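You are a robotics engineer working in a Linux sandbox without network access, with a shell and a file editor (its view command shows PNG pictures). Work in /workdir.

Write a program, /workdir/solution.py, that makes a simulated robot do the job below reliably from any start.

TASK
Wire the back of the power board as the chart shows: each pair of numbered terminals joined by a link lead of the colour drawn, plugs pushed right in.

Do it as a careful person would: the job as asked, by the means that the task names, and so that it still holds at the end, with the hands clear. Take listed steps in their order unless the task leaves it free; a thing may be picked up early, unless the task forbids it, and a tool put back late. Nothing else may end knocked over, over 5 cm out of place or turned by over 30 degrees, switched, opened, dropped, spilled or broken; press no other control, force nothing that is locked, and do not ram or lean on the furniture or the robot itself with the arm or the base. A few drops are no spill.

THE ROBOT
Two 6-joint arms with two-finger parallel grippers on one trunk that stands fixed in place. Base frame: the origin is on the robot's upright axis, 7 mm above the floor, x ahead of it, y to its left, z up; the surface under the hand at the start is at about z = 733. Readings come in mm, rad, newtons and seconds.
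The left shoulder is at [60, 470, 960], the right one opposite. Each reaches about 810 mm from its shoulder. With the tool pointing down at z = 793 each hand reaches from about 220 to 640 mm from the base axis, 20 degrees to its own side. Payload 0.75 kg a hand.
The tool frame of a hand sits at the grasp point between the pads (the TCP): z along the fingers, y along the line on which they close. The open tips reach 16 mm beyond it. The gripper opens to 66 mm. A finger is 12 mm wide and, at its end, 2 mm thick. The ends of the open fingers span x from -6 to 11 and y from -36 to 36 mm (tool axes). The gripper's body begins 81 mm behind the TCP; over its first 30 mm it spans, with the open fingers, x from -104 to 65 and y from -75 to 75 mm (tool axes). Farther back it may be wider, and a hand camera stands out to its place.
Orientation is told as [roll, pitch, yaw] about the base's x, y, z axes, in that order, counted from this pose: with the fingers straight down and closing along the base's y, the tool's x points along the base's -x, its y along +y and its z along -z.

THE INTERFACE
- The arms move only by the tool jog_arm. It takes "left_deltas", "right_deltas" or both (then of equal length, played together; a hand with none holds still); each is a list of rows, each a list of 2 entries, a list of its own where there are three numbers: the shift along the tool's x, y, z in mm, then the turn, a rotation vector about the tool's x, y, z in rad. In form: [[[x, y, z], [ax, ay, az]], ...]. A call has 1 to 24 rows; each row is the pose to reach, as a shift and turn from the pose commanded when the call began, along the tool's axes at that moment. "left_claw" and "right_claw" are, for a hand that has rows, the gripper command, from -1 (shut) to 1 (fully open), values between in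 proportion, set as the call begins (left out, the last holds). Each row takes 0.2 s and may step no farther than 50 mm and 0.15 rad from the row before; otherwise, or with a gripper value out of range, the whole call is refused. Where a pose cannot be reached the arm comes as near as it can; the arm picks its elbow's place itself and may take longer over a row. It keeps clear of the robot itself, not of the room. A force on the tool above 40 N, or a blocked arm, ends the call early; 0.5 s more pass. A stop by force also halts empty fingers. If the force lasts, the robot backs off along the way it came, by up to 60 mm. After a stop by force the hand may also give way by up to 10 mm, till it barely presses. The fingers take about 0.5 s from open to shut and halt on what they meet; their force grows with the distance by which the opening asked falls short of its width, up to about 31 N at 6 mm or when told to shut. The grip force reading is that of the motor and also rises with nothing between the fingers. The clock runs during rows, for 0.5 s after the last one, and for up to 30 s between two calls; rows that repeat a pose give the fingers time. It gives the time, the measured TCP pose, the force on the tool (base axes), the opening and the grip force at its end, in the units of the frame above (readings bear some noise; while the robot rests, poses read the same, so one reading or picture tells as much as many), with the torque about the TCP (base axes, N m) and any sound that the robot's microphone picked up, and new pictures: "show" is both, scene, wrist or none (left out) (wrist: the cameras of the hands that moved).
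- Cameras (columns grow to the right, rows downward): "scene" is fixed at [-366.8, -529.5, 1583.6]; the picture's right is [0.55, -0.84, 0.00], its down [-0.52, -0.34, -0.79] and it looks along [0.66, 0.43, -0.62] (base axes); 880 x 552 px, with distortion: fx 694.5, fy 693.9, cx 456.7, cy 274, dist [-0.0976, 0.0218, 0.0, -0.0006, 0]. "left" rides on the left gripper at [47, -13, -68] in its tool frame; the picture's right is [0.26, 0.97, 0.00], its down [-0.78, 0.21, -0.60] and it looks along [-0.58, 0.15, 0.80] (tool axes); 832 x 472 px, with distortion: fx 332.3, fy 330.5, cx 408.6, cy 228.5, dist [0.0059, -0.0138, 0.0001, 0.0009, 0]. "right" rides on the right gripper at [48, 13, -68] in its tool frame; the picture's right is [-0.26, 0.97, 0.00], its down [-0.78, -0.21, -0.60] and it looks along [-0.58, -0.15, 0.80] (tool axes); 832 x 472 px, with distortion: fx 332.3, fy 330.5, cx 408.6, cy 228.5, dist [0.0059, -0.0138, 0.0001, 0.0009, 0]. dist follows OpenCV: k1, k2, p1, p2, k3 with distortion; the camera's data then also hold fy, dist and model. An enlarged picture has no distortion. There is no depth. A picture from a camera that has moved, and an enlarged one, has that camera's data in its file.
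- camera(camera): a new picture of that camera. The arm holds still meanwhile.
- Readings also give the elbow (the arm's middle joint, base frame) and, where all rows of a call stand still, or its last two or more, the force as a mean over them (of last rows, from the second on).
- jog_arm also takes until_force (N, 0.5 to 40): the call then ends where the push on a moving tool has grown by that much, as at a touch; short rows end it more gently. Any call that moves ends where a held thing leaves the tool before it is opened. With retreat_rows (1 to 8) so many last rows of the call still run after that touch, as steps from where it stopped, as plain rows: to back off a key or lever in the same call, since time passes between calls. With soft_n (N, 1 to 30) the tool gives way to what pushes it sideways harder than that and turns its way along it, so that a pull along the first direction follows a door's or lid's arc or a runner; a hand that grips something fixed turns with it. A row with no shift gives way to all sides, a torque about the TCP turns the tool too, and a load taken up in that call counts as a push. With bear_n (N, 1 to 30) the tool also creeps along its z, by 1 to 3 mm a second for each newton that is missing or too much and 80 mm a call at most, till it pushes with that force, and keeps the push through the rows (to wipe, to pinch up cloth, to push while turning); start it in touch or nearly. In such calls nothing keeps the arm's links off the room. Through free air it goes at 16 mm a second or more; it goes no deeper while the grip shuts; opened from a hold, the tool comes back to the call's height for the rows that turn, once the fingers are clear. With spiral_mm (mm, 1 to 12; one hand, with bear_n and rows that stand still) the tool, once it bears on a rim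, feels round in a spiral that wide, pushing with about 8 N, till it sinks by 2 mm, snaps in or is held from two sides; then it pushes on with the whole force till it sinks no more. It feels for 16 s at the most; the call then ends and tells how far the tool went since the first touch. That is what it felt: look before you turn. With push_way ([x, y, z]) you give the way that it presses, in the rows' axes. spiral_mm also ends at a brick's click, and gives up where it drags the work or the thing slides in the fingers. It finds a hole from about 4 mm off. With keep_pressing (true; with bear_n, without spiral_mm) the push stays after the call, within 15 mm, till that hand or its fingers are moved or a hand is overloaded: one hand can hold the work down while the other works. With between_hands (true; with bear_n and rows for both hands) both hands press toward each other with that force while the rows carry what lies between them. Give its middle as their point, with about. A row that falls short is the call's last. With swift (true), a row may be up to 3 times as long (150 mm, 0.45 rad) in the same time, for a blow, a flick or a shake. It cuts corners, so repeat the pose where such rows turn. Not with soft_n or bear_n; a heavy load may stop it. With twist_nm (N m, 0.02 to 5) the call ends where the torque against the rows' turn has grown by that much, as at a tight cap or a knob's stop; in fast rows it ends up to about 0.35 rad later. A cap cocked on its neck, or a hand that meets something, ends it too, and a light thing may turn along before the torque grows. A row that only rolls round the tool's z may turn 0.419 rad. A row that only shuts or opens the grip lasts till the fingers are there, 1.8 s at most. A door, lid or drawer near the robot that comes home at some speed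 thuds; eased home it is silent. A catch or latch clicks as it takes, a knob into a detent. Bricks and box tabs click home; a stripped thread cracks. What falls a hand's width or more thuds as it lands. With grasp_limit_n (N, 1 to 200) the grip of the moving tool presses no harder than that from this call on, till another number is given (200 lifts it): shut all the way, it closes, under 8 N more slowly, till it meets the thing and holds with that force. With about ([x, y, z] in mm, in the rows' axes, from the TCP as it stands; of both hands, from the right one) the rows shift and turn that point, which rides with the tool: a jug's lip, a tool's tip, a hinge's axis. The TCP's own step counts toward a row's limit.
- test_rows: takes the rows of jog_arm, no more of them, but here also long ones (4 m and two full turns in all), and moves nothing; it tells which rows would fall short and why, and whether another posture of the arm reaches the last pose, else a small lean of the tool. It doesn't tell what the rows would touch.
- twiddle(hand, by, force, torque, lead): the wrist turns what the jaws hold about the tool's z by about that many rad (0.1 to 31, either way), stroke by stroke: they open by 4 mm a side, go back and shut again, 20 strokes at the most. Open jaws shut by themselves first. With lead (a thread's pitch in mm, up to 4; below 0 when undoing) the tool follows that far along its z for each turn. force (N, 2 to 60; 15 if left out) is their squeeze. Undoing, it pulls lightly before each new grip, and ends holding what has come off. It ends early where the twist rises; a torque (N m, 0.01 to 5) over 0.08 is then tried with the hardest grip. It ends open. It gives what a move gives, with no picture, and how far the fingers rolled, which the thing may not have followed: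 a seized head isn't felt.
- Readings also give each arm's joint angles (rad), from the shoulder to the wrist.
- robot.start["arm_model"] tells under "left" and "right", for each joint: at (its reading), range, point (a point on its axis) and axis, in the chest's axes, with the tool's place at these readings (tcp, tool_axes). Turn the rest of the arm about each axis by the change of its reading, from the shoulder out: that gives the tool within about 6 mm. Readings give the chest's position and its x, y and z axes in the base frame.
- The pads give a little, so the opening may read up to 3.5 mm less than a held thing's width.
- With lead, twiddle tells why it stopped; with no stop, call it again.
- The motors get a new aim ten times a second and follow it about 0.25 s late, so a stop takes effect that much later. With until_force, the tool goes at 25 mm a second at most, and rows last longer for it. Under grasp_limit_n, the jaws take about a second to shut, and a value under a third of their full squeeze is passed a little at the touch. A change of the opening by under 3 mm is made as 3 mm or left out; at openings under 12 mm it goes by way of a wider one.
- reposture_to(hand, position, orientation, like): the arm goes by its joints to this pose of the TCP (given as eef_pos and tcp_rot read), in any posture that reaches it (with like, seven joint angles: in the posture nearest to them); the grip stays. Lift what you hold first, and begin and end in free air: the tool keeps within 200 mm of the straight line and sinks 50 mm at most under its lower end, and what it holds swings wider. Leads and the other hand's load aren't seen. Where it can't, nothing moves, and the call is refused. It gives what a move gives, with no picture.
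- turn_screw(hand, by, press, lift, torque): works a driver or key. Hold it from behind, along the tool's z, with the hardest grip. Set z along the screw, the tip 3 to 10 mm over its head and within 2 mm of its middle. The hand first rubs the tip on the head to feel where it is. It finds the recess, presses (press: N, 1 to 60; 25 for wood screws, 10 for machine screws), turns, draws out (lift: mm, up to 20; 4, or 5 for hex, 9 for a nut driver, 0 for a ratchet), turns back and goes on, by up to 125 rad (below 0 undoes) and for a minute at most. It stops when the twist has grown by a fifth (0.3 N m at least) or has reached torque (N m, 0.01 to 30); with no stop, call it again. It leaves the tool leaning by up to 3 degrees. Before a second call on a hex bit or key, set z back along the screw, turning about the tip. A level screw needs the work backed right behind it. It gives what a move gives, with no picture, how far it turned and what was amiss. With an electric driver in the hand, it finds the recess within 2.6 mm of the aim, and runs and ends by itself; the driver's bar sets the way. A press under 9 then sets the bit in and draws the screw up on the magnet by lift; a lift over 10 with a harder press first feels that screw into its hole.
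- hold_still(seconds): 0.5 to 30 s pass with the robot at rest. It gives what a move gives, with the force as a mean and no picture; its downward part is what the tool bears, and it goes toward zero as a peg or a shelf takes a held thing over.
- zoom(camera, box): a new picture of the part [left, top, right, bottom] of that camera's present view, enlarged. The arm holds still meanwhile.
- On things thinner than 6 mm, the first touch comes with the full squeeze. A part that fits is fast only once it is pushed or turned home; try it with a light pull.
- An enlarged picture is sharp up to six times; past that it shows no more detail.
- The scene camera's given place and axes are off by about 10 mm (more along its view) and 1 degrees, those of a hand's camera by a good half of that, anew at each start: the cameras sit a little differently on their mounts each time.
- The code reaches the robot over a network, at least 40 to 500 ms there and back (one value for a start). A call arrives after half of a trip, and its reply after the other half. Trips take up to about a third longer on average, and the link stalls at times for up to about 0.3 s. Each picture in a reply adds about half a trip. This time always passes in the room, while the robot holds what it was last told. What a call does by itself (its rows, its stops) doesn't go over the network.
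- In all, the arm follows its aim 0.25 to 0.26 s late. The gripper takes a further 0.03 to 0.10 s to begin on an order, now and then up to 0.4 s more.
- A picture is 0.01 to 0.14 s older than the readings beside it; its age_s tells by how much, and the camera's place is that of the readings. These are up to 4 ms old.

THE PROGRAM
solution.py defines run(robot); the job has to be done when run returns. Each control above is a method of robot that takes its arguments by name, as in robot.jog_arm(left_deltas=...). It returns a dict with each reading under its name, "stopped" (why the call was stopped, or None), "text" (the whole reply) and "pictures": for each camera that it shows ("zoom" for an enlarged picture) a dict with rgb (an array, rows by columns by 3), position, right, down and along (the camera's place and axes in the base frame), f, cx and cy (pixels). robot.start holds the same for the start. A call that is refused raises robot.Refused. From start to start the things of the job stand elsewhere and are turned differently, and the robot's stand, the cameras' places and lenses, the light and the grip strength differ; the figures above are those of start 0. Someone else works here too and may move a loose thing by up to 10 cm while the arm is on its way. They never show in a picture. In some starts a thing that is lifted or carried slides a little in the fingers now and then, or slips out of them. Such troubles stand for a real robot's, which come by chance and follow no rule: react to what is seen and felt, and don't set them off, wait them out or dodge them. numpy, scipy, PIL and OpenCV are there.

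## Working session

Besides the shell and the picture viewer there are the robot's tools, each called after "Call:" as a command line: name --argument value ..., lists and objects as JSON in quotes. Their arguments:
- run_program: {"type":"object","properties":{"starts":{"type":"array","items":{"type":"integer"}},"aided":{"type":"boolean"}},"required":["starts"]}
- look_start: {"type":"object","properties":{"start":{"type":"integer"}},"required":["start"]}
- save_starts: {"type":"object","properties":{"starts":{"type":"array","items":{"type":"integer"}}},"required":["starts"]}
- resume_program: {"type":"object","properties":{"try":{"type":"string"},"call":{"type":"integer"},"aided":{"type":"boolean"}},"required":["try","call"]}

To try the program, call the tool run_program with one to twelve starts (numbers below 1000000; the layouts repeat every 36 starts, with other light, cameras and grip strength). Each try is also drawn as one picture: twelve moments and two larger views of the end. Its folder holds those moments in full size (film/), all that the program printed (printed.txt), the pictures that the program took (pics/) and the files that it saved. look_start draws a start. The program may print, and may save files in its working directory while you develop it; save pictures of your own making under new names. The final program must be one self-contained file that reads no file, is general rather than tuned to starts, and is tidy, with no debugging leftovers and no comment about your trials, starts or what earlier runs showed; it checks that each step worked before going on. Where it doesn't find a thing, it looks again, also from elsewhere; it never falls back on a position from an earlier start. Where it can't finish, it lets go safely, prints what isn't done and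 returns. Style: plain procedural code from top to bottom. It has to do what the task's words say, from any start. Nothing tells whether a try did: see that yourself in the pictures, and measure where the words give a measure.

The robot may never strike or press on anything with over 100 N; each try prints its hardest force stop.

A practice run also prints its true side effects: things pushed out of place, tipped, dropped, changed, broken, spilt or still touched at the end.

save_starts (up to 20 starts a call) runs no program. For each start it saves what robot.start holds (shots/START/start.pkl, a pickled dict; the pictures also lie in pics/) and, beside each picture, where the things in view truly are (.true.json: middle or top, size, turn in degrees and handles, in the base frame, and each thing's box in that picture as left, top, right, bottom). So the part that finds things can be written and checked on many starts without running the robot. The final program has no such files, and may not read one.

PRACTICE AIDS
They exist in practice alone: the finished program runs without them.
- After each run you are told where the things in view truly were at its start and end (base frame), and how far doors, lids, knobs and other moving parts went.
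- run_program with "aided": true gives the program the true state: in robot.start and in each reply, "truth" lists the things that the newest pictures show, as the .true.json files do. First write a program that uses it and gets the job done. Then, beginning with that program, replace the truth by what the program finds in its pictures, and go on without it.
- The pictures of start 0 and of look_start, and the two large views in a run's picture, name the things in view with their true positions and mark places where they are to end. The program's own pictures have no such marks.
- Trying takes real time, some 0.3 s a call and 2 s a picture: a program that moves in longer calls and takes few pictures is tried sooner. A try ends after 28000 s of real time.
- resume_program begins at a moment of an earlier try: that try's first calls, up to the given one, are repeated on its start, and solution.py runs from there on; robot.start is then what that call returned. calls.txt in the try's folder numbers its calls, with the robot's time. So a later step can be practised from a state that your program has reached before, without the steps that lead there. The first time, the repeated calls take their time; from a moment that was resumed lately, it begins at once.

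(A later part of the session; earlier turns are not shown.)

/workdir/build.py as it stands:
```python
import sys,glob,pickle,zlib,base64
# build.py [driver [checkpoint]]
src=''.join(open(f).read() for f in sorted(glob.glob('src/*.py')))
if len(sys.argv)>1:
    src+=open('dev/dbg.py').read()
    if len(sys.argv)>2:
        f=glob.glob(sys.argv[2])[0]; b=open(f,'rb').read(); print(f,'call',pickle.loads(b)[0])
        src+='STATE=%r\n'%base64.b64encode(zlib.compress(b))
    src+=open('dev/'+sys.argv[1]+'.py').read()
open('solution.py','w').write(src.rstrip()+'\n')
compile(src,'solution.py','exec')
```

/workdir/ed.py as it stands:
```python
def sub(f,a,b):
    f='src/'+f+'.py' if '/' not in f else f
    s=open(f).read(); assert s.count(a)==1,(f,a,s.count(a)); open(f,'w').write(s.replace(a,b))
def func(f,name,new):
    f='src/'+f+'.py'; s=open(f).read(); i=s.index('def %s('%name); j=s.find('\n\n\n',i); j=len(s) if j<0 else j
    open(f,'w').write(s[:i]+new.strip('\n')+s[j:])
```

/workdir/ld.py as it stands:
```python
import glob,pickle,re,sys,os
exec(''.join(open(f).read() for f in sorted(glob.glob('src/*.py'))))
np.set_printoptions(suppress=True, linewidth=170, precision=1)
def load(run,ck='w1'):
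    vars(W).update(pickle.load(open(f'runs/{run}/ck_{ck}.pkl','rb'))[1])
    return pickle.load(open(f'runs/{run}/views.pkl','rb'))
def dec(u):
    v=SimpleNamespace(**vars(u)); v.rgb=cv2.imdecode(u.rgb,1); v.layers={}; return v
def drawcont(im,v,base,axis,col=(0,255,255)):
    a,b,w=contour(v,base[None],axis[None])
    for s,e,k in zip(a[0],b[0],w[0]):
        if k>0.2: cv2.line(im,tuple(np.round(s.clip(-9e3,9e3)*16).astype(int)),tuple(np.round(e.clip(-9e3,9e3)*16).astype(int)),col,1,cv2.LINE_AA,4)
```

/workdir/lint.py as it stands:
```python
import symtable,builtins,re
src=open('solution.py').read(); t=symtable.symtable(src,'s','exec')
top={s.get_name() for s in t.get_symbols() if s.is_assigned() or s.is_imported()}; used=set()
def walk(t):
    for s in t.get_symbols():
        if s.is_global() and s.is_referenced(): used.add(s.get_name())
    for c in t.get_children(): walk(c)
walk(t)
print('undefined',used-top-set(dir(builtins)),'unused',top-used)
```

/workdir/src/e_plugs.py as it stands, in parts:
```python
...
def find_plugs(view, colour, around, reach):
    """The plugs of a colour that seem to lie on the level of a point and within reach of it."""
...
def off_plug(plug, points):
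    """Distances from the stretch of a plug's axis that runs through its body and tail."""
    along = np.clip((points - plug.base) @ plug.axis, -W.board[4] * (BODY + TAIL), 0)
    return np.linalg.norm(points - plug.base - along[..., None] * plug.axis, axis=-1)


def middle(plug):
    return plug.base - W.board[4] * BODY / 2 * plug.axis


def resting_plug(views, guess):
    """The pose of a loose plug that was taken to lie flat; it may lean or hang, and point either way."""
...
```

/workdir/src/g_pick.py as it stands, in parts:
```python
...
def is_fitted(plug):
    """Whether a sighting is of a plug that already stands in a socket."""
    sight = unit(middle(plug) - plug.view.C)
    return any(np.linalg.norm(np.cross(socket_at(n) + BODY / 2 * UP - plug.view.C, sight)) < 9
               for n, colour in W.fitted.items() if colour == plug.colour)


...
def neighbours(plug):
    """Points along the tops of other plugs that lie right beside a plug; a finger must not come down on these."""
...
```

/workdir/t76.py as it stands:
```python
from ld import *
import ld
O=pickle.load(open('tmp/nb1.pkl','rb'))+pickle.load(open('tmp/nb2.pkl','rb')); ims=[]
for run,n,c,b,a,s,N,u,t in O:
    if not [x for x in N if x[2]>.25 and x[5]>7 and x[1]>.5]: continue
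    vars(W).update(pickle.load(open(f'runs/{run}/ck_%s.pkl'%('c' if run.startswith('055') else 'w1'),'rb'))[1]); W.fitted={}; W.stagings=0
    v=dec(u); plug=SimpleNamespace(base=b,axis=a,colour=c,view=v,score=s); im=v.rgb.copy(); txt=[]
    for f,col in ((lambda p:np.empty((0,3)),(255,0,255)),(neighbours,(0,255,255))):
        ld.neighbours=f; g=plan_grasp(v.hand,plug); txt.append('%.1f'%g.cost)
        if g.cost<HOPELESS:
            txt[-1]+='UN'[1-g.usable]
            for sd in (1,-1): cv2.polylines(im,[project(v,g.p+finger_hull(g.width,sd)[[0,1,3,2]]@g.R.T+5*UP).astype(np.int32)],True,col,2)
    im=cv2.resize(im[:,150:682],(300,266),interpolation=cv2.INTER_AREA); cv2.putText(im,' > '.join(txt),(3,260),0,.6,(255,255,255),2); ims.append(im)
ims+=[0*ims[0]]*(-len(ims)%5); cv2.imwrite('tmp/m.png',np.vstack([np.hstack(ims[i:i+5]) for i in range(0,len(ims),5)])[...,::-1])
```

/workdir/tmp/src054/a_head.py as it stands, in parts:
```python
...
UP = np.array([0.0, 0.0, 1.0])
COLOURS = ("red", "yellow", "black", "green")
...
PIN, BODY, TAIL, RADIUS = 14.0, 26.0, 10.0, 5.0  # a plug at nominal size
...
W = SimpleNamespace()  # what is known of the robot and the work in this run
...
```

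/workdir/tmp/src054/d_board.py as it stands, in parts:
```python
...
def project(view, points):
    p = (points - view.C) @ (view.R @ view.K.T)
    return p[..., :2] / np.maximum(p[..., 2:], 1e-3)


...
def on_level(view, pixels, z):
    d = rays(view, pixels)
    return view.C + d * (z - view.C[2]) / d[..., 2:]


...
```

View /workdir/tmp/m.png

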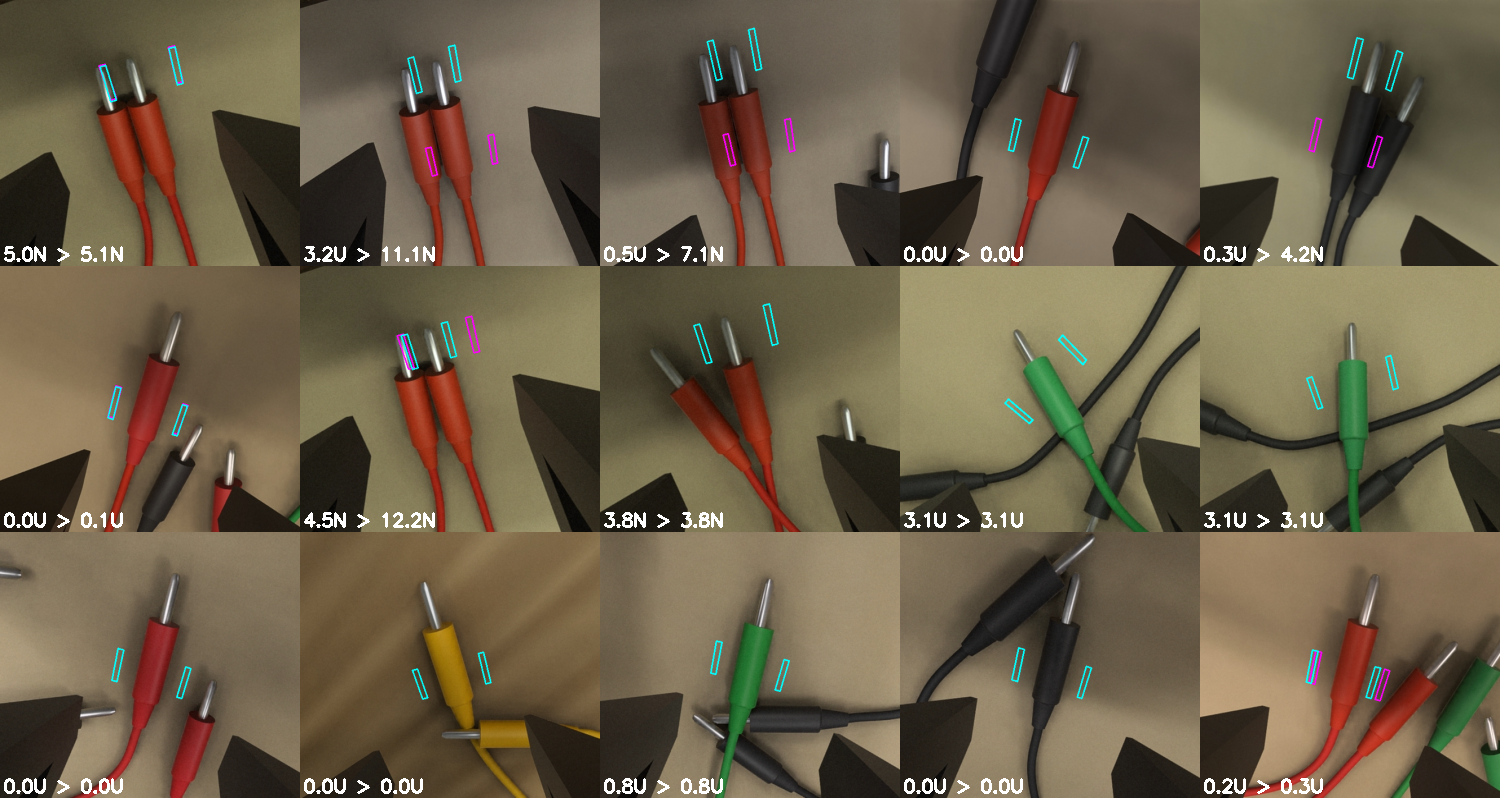

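```bash
cd /workdir && cat > /tmp/e1.py <<'E'
from ed import *
func('g_pick','neighbours','''def neighbours(plug):
    """Points along the tops of other plugs that lie right beside a plug; a finger must not come down on these."""
    view, points, out = plug.view, [np.empty((0, 3))], W.board[4] * np.arange(-BODY, PIN, 2)[:, None]
    for colour in COLOURS:
        for guess in find_plugs(view, colour, middle(plug), 35):
            if guess.score > 0.5 and 7 < off_plug(plug, middle(guess)) < 22 and not is_fitted(guess):
                other = resting_plug([view], guess)
                line = on_level(view, project(view, other.base + out * other.axis), middle(plug)[2])
                if other.score > 0.25 and np.median(off_plug(plug, line)) > 7:
                    points.append(line + RADIUS * (out <= 0) * UP)
    return np.concatenate(points)
''')
E
PYTHONPATH=. python3 /tmp/e1.py; OMP_NUM_THREADS=1 python3 t76.py; python3 build.py e26
```

```text
(no output)
```

View /workdir/tmp/m.png

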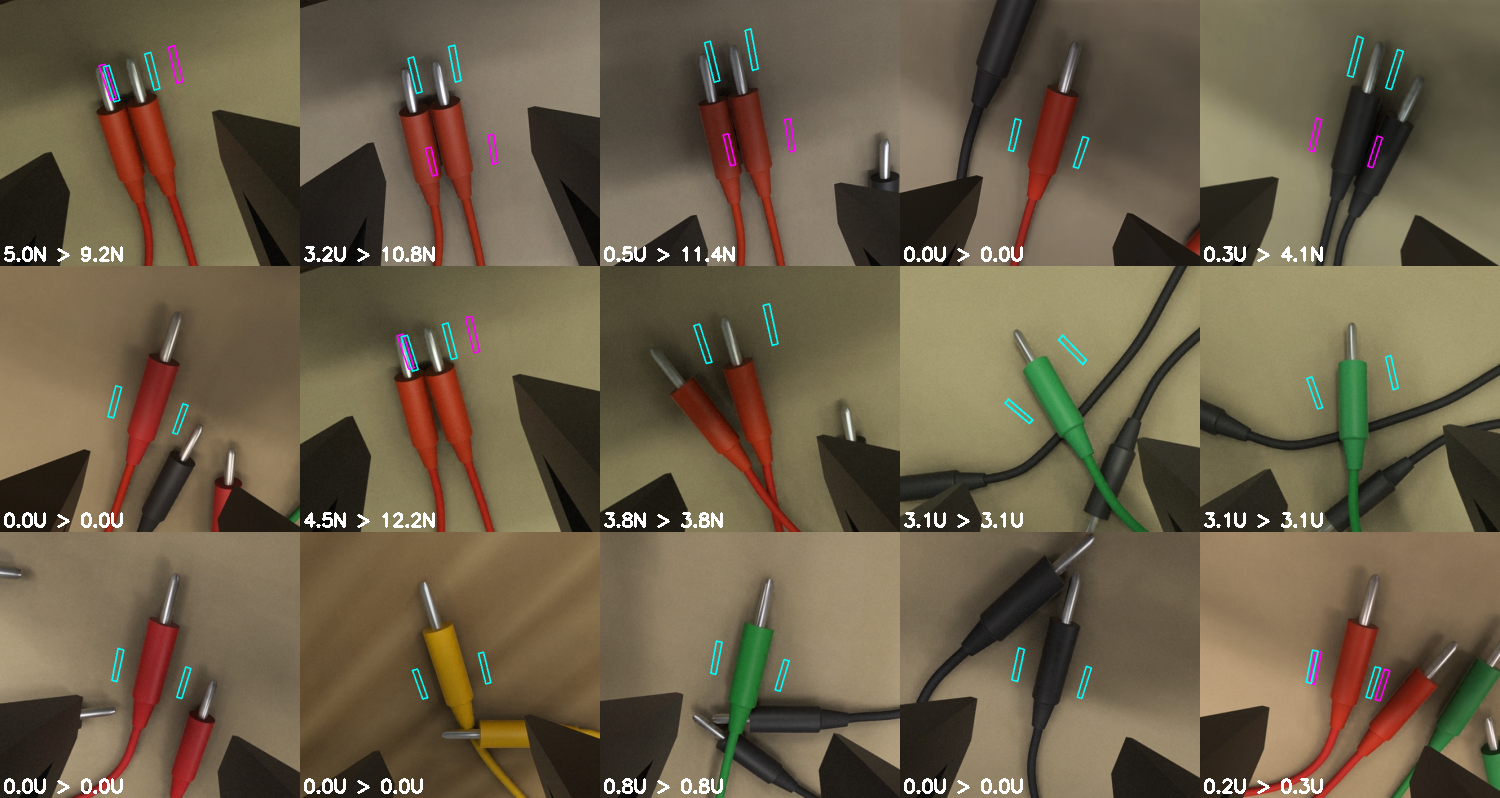

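Call:
run_program --starts '[79,7,43]' --aided true

```text
start 79: the program ran to its end; ended at 275 s after 193 calls; force stops 0; side effects: none; picture: runs/056_start79/film.png
truly, at the start (base frame, mm): yellow link lead middle [589.0, 401.0, 739.0]; yellow link plug middle [534.0, 454.0, 741.0], turned 52.0 degrees; yellow link plug middle [514.0, 429.0, 741.0], turned 52.0 degrees; green link lead middle [482.0, 242.0, 749.0]; green link plug middle [390.0, 265.0, 752.0], turned 128.0 degrees; green link plug middle [361.0, 237.0, 752.0], turned 84.0 degrees; red link lead middle [464.0, 168.0, 750.0]; red link plug middle [398.0, 201.0, 752.0], turned 64.0 degrees; red link plug middle [399.0, 164.0, 752.0], turned 98.0 degrees; black link lead middle [457.0, 113.0, 749.0]; black link plug middle [332.0, 147.0, 752.0], turned 41.0 degrees; black link plug middle [376.0, 96.0, 752.0], turned 112.0 degrees; yellow link lead middle [676.0, -605.0, 739.0]; yellow link plug middle [599.0, -590.0, 741.0], turned 91.0 degrees; yellow link plug middle [600.0, -622.0, 741.0], turned 91.0 degrees; black link lead middle [477.0, -373.0, 749.0]
truly, at the end (base frame, mm): yellow link lead middle [589.0, 401.0, 739.0]; yellow link plug middle [534.0, 454.0, 741.0], turned 52.0 degrees; yellow link plug middle [514.0, 429.0, 741.0], turned 52.0 degrees; green link lead middle [482.0, 242.0, 749.0]; green link plug middle [391.0, 265.0, 752.0], turned 128.0 degrees; green link plug middle [361.0, 237.0, 752.0], turned 84.0 degrees; red link lead middle [464.0, 168.0, 750.0]; red link plug middle [398.0, 201.0, 752.0], turned 65.0 degrees; red link plug middle [399.0, 164.0, 752.0], turned 98.0 degrees; black link lead middle [457.0, 112.0,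 749.0]; black link plug middle [332.0, 147.0, 752.0], turned 41.0 degrees; black link plug middle [373.0, 96.0, 752.0], turned 107.0 degrees; yellow link lead middle [676.0, -605.0, 739.0]; yellow link plug middle [599.0, -590.0, 741.0], turned 91.0 degrees; yellow link plug middle [600.0, -622.0, 741.0], turned 91.0 degrees; black link lead middle [477.0, -373.0, 749.0]
[83] [(6, 'right'), (5, 'right')]

start 7: the program ran to its end; ended at 287 s after 190 calls; force stops 0; side effects: none; picture: runs/056_start7/film.png
truly, at the start (base frame, mm): yellow link lead middle [589.0, 401.0, 739.0]; yellow link plug middle [534.0, 454.0, 741.0], turned 52.0 degrees; yellow link plug middle [514.0, 429.0, 741.0], turned 52.0 degrees; green link lead middle [482.0, 242.0, 749.0]; green link plug middle [390.0, 265.0, 752.0], turned 128.0 degrees; green link plug middle [361.0, 237.0, 752.0], turned 84.0 degrees; red link lead middle [464.0, 168.0, 750.0]; red link plug middle [398.0, 201.0, 752.0], turned 64.0 degrees; red link plug middle [399.0, 164.0, 752.0], turned 98.0 degrees; black link lead middle [457.0, 113.0, 749.0]; black link plug middle [332.0, 147.0, 752.0], turned 41.0 degrees; black link plug middle [376.0, 96.0, 752.0], turned 112.0 degrees; yellow link lead middle [676.0, -605.0, 739.0]; yellow link plug middle [599.0, -590.0, 741.0], turned 91.0 degrees; yellow link plug middle [600.0, -622.0, 741.0], turned 91.0 degrees; black link lead middle [477.0, -373.0, 749.0]
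truly, at the end (base frame, mm): yellow link lead middle [589.0, 401.0, 739.0]; yellow link plug middle [534.0, 454.0, 741.0], turned 52.0 degrees; yellow link plug middle [514.0, 429.0, 741.0], turned 52.0 degrees; green link lead middle [482.0, 242.0, 749.0]; green link plug middle [391.0, 265.0, 752.0], turned 128.0 degrees; green link plug middle [361.0, 237.0, 752.0], turned 84.0 degrees; red link lead middle [464.0, 168.0, 750.0]; red link plug middle [398.0, 201.0, 752.0], turned 65.0 degrees; red link plug middle [399.0, 164.0, 752.0], turned 98.0 degrees; black link lead middle [457.0, 112.0, 749.0]; black link plug middle [332.0, 147.0, 752.0], turned 42.0 degrees; black link plug middle [373.0, 96.0, 752.0], turned 107.0 degrees; yellow link lead middle [676.0, -605.0, 739.0]; yellow link plug middle [599.0, -590.0, 741.0], turned 91.0 degrees; yellow link plug middle [600.0, -622.0, 741.0], turned 91.0 degrees; black link lead middle [477.0, -373.0, 749.0]
[85] [(6, 'right'), (5, 'right')]

start 43: the program ran to its end; ended at 252 s after 189 calls; force stops 0; side effects: none; picture: runs/056_start43/film.png
truly, at the start (base frame, mm): yellow link lead middle [589.0, 401.0, 739.0]; yellow link plug middle [534.0, 454.0, 741.0], turned 52.0 degrees; yellow link plug middle [514.0, 429.0, 741.0], turned 52.0 degrees; green link lead middle [482.0, 242.0, 749.0]; green link plug middle [390.0, 265.0, 752.0], turned 128.0 degrees; green link plug middle [361.0, 237.0, 752.0], turned 84.0 degrees; red link lead middle [464.0, 168.0, 750.0]; red link plug middle [398.0, 201.0, 752.0], turned 64.0 degrees; red link plug middle [399.0, 164.0, 752.0], turned 98.0 degrees; black link lead middle [457.0, 113.0, 749.0]; black link plug middle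 [332.0, 147.0, 752.0], turned 41.0 degrees; black link plug middle [376.0, 96.0, 752.0], turned 112.0 degrees; yellow link lead middle [676.0, -605.0, 739.0]; yellow link plug middle [599.0, -590.0, 741.0], turned 91.0 degrees; yellow link plug middle [600.0, -622.0, 741.0], turned 91.0 degrees; black link lead middle [477.0, -373.0, 749.0]
truly, at the end (base frame, mm): yellow link lead middle [589.0, 401.0, 739.0]; yellow link plug middle [534.0, 454.0, 741.0], turned 52.0 degrees; yellow link plug middle [514.0, 429.0, 741.0], turned 52.0 degrees; green link lead middle [482.0, 242.0, 749.0]; green link plug middle [391.0, 265.0, 752.0], turned 128.0 degrees; green link plug middle [361.0, 237.0, 752.0], turned 84.0 degrees; red link lead middle [464.0, 168.0, 750.0]; red link plug middle [398.0, 201.0, 752.0], turned 65.0 degrees; red link plug middle [399.0, 164.0, 752.0], turned 98.0 degrees; black link lead middle [457.0, 112.0, 749.0]; black link plug middle [332.0, 147.0, 752.0], turned 42.0 degrees; black link plug middle [373.0, 96.0, 752.0], turned 107.0 degrees; yellow link lead middle [676.0, -605.0, 739.0]; yellow link plug middle [599.0, -590.0, 741.0], turned 91.0 degrees; yellow link plug middle [600.0, -622.0, 741.0], turned 91.0 degrees; black link lead middle [477.0, -373.0, 749.0]
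[83] [(6, 'right'), (5, 'right')]
```

```bash
cd /workdir && for s in 79 7 43; do sed -n '/chosen/,/picked/p' runs/056_start$s/say.txt | grep -E "push \[|picked|plan" | sed -E 's/ +/ /g; s/([0-9]\.[0-9])[0-9]+/\1/g;s/push \[0. 0. 0.\]//' | cut -c1-120; grep SEATED runs/056_start$s/say.txt; echo; done
cat > endpics.py <<'E'
import sys,glob,cv2,os,numpy as np
ims=[]
for s in sys.argv[2:]:
    F=sorted((int(os.path.basename(f).split('_')[0]),f) for f in glob.glob(f'runs/{sys.argv[1]}_start{s}/pics/*.png'))
    for n,f in (F[-1],F[-3]):
        im=cv2.imread(f); im=cv2.resize(im[:,130:700],(470,390),interpolation=cv2.INTER_AREA); cv2.putText(im,s,(4,22),0,.8,(0,255,255),2); ims.append(im)
ims+=[0*ims[0]]*(-len(ims)%4)
cv2.imwrite('tmp/m.png',np.vstack([np.hstack(ims[i:i+4]) for i in range(0,len(ims),4)]))
E
python3 endpics.py 054 69 70 71 72 74 75
```

```text
[95] plan right 9.7 10.0 False
[101] plan right 11.2 10.0 False
[103] at [-145.4 -298.4 -49.7] miss [-0.1 -1.1 -0.0]  F [1.2, 1.5, 2.8] w 9.9
[104] at [-146.0 -298.7 -53.0] miss [-0.7 -0.5 0.5]  F [-1.8, 1.0, 8.5] w 9.9
[105] at [-145.8 -298.5 -53.2] miss [-0.4 -0.4 2.3]  F [-3.4, -0.5, 16.4] w 9.5
[106] at [-145.9 -298.7 -53.1] miss [-0.1 -0.1 0.1 ]  F [1.1, 0.8, 4.7] w 9.9
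[108] picked False w 1.8
[122] plan right 0.0 20.0 True
[128] plan right 0.0 20.0 True
[132] at [-107.6 38.0 -50.5 ] miss [ 0.1 0.3 -0.1]  F [0.8, 1.1, 3.0] w 20.0
[133] at [-106.9 37.7 -54. ] miss [0.8 0.0 0.3]  F [0.5, 2.3, 2.0] w 20.0
[134] at [-106.8 38.2 -55.1 ] miss [0.9 0.5 1.2]  F [-5.2, -7.2, 3.5] w 20.0
[135] at [-106.7 38.5 -55.1 ] miss [1.1 0.9 3.2]  F [1.6, -0.4, 6.6] w 19.8
[136] at [-106.7 38.6 -55.2 ] miss [-0. 0.1 -0.1]  F [-0.7, -1.6, 2.8] w 19.8
[138] picked True w 7.7
[190] SEATED 6 True []

[96] plan right 9.9 10.0 False
[102] plan right 11.2 10.0 False
[104] at [-145.3 -297.2 -50.8] miss [-0.5 0.1 -0.5]  F [1.0, 1.6, 1.6] w 10.3
[105] at [-145.5 -297.5 -53.4] miss [-0.6 0.7 0.8]  F [-1.1, 0.9, 10.2] w 10.1
[106] at [-145.6 -297.6 -53.4] miss [-0.1 -0.0 -0.0]  F [-1.2, -0.3, 5.7] w 10.3
[108] picked False w 1.9
[122] plan right 0.0 20.0 True
[128] plan right 0.0 20.0 True
[130] at [-109.5 36.5 -52.4] miss [-0.6 -1.2 -1.4]  F [-0.3, -0.2, 1.8] w 19.9
[131] at [-109.5 38.6 -54.9] miss [-0.6 0.8 0.0]  F [1.6, 0.0, 1.9] w 19.9
[132] at [-109.3 38.5 -55.2] miss [-0.4 0.7 1.7]  F [-2.4, -2.8, 7.0] w 20.2
[133] at [-109.2 38.5 -55.1] miss [-0.3 0.7 3.8]  F [-3.7, -4.8, 9.8] w 20.2
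[134] at [-109.3 38.5 -55.2] miss [-0.1 -0. -0.1]  F [-2.9, -4.0, 2.5] w 20.2
[136] picked True w 7.7
[187] SEATED 6 True []

[94] plan right 8.9 10.0 False
[100] plan right 9.7 10.0 False
[102] at [-145.0 -298.3 -51.0] miss [-0.0 -0.5 -0.0]  F [1.2, 0.7, 2.9] w 10.1
[103] at [-145.2 -298.1 -53.6] miss [-0.1 0.4 1.2]  F [-1.7, 0.4, 14.1] w 9.8
[104] at [-145.4 -298.2 -53.6] miss [-0.1 -0.0 -0.0]  F [-1.4, -0.9, 6.4] w 10.1
[106] picked False w 2.0
[120] plan right 0.0 20.0 True
[126] plan right 0.0 20.0 True
[129] at [-109.6 37.1 -51.2] miss [-0.4 0.1 -0.8]  F [-2.0, -1.3, 2.0] w 19.9
[130] at [-109.6 37.4 -55.0] miss [-0.5 0.4 -0.6]  F [0.1, 1.9, 2.2] w 19.9
[131] at [-109.6 37.4 -55.4] miss [-0.5 0.4 0.9]  F [-2.5, -2.9, 5.0] w 19.9
[132] at [-109.5 37.4 -55.4] miss [-0.4 0.4 2.9]  F [-3.5, -3.9, 8.0] w 19.9
[133] at [-109.7 37.3 -55.5] miss [-0.1 -0.0 -0.1 ]  F [1.6, 2.3, 1.4] w 19.9
[135] picked True w 8.2
[186] SEATED 6 True []
```

View /workdir/tmp/m.png

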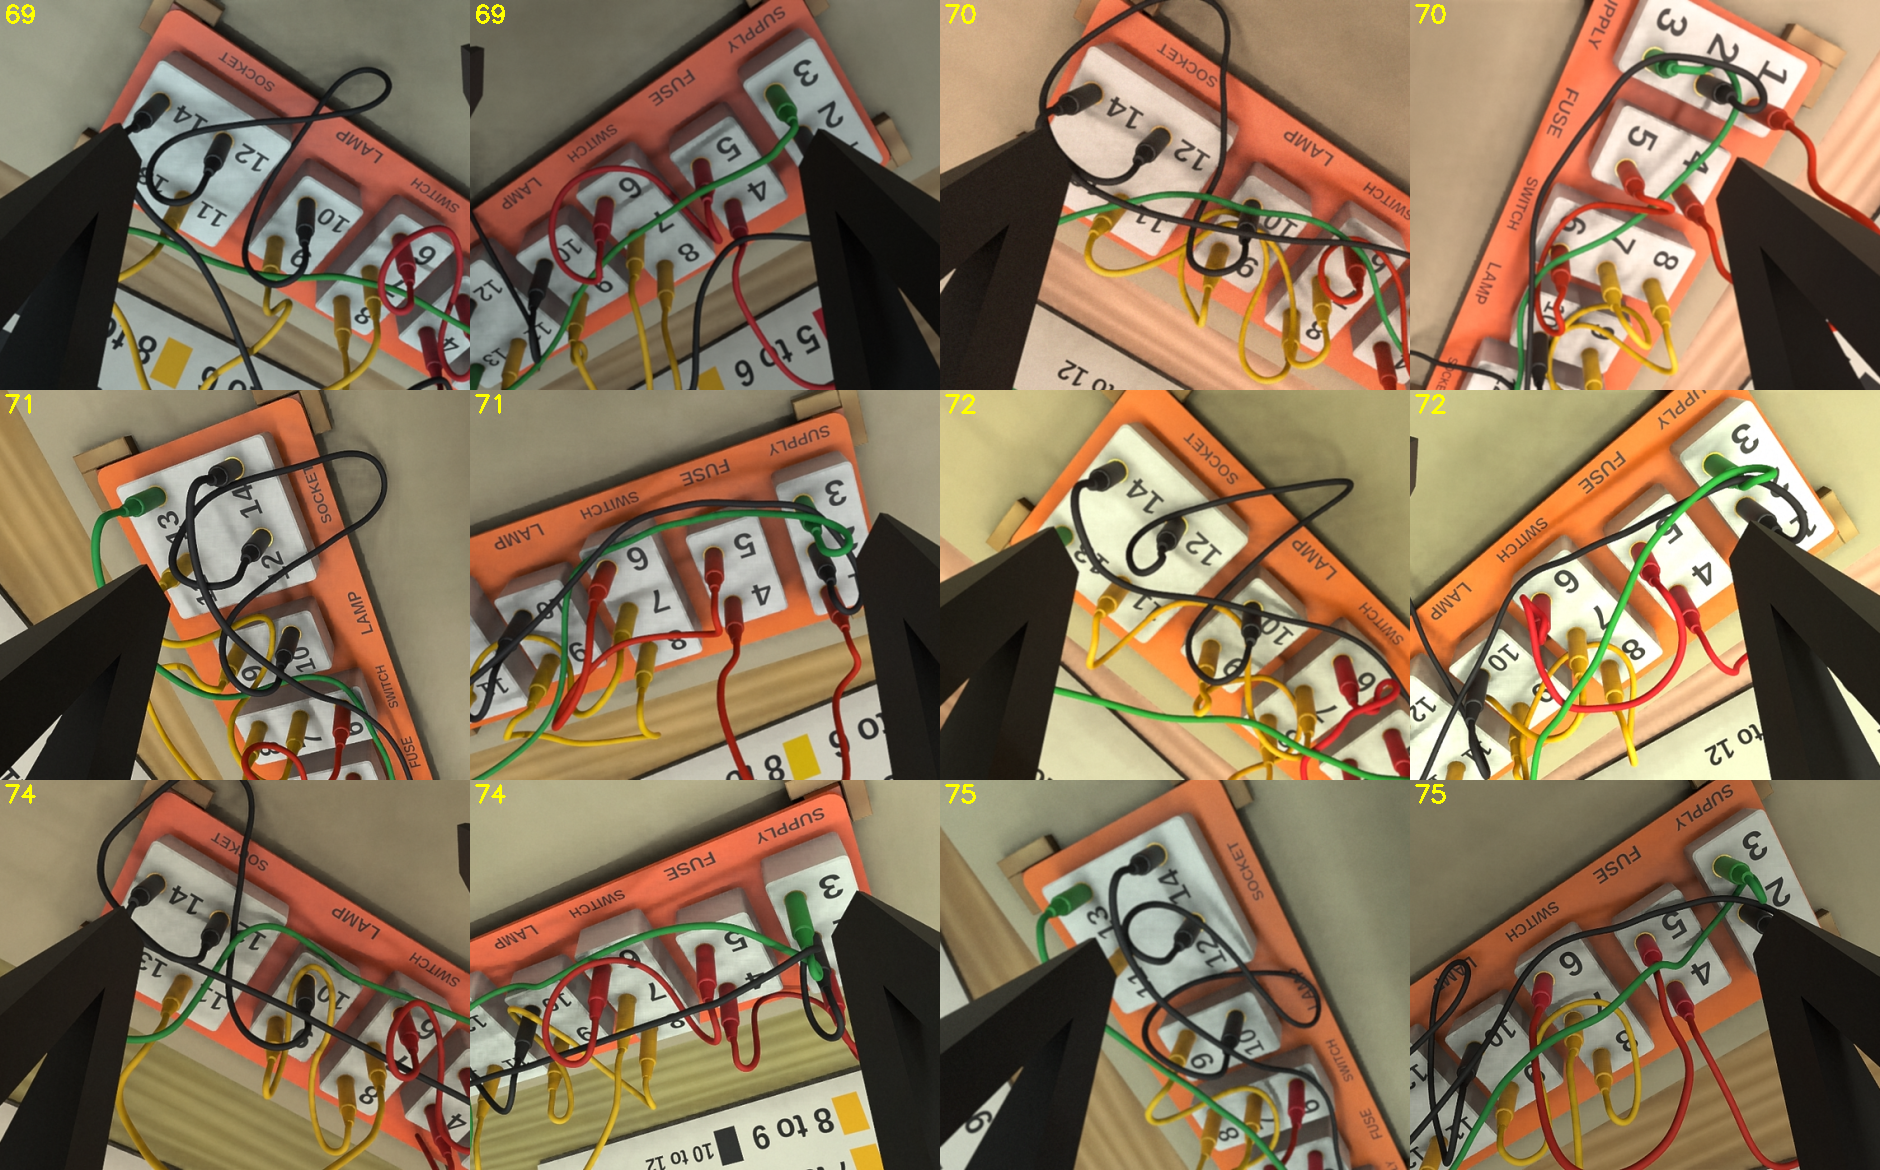

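```bash
cd /workdir && python3 build.py && python3 lint.py && cp -r src tmp/src057 && python3 build.py full
```

```text
undefined set() unused {'run'}
```

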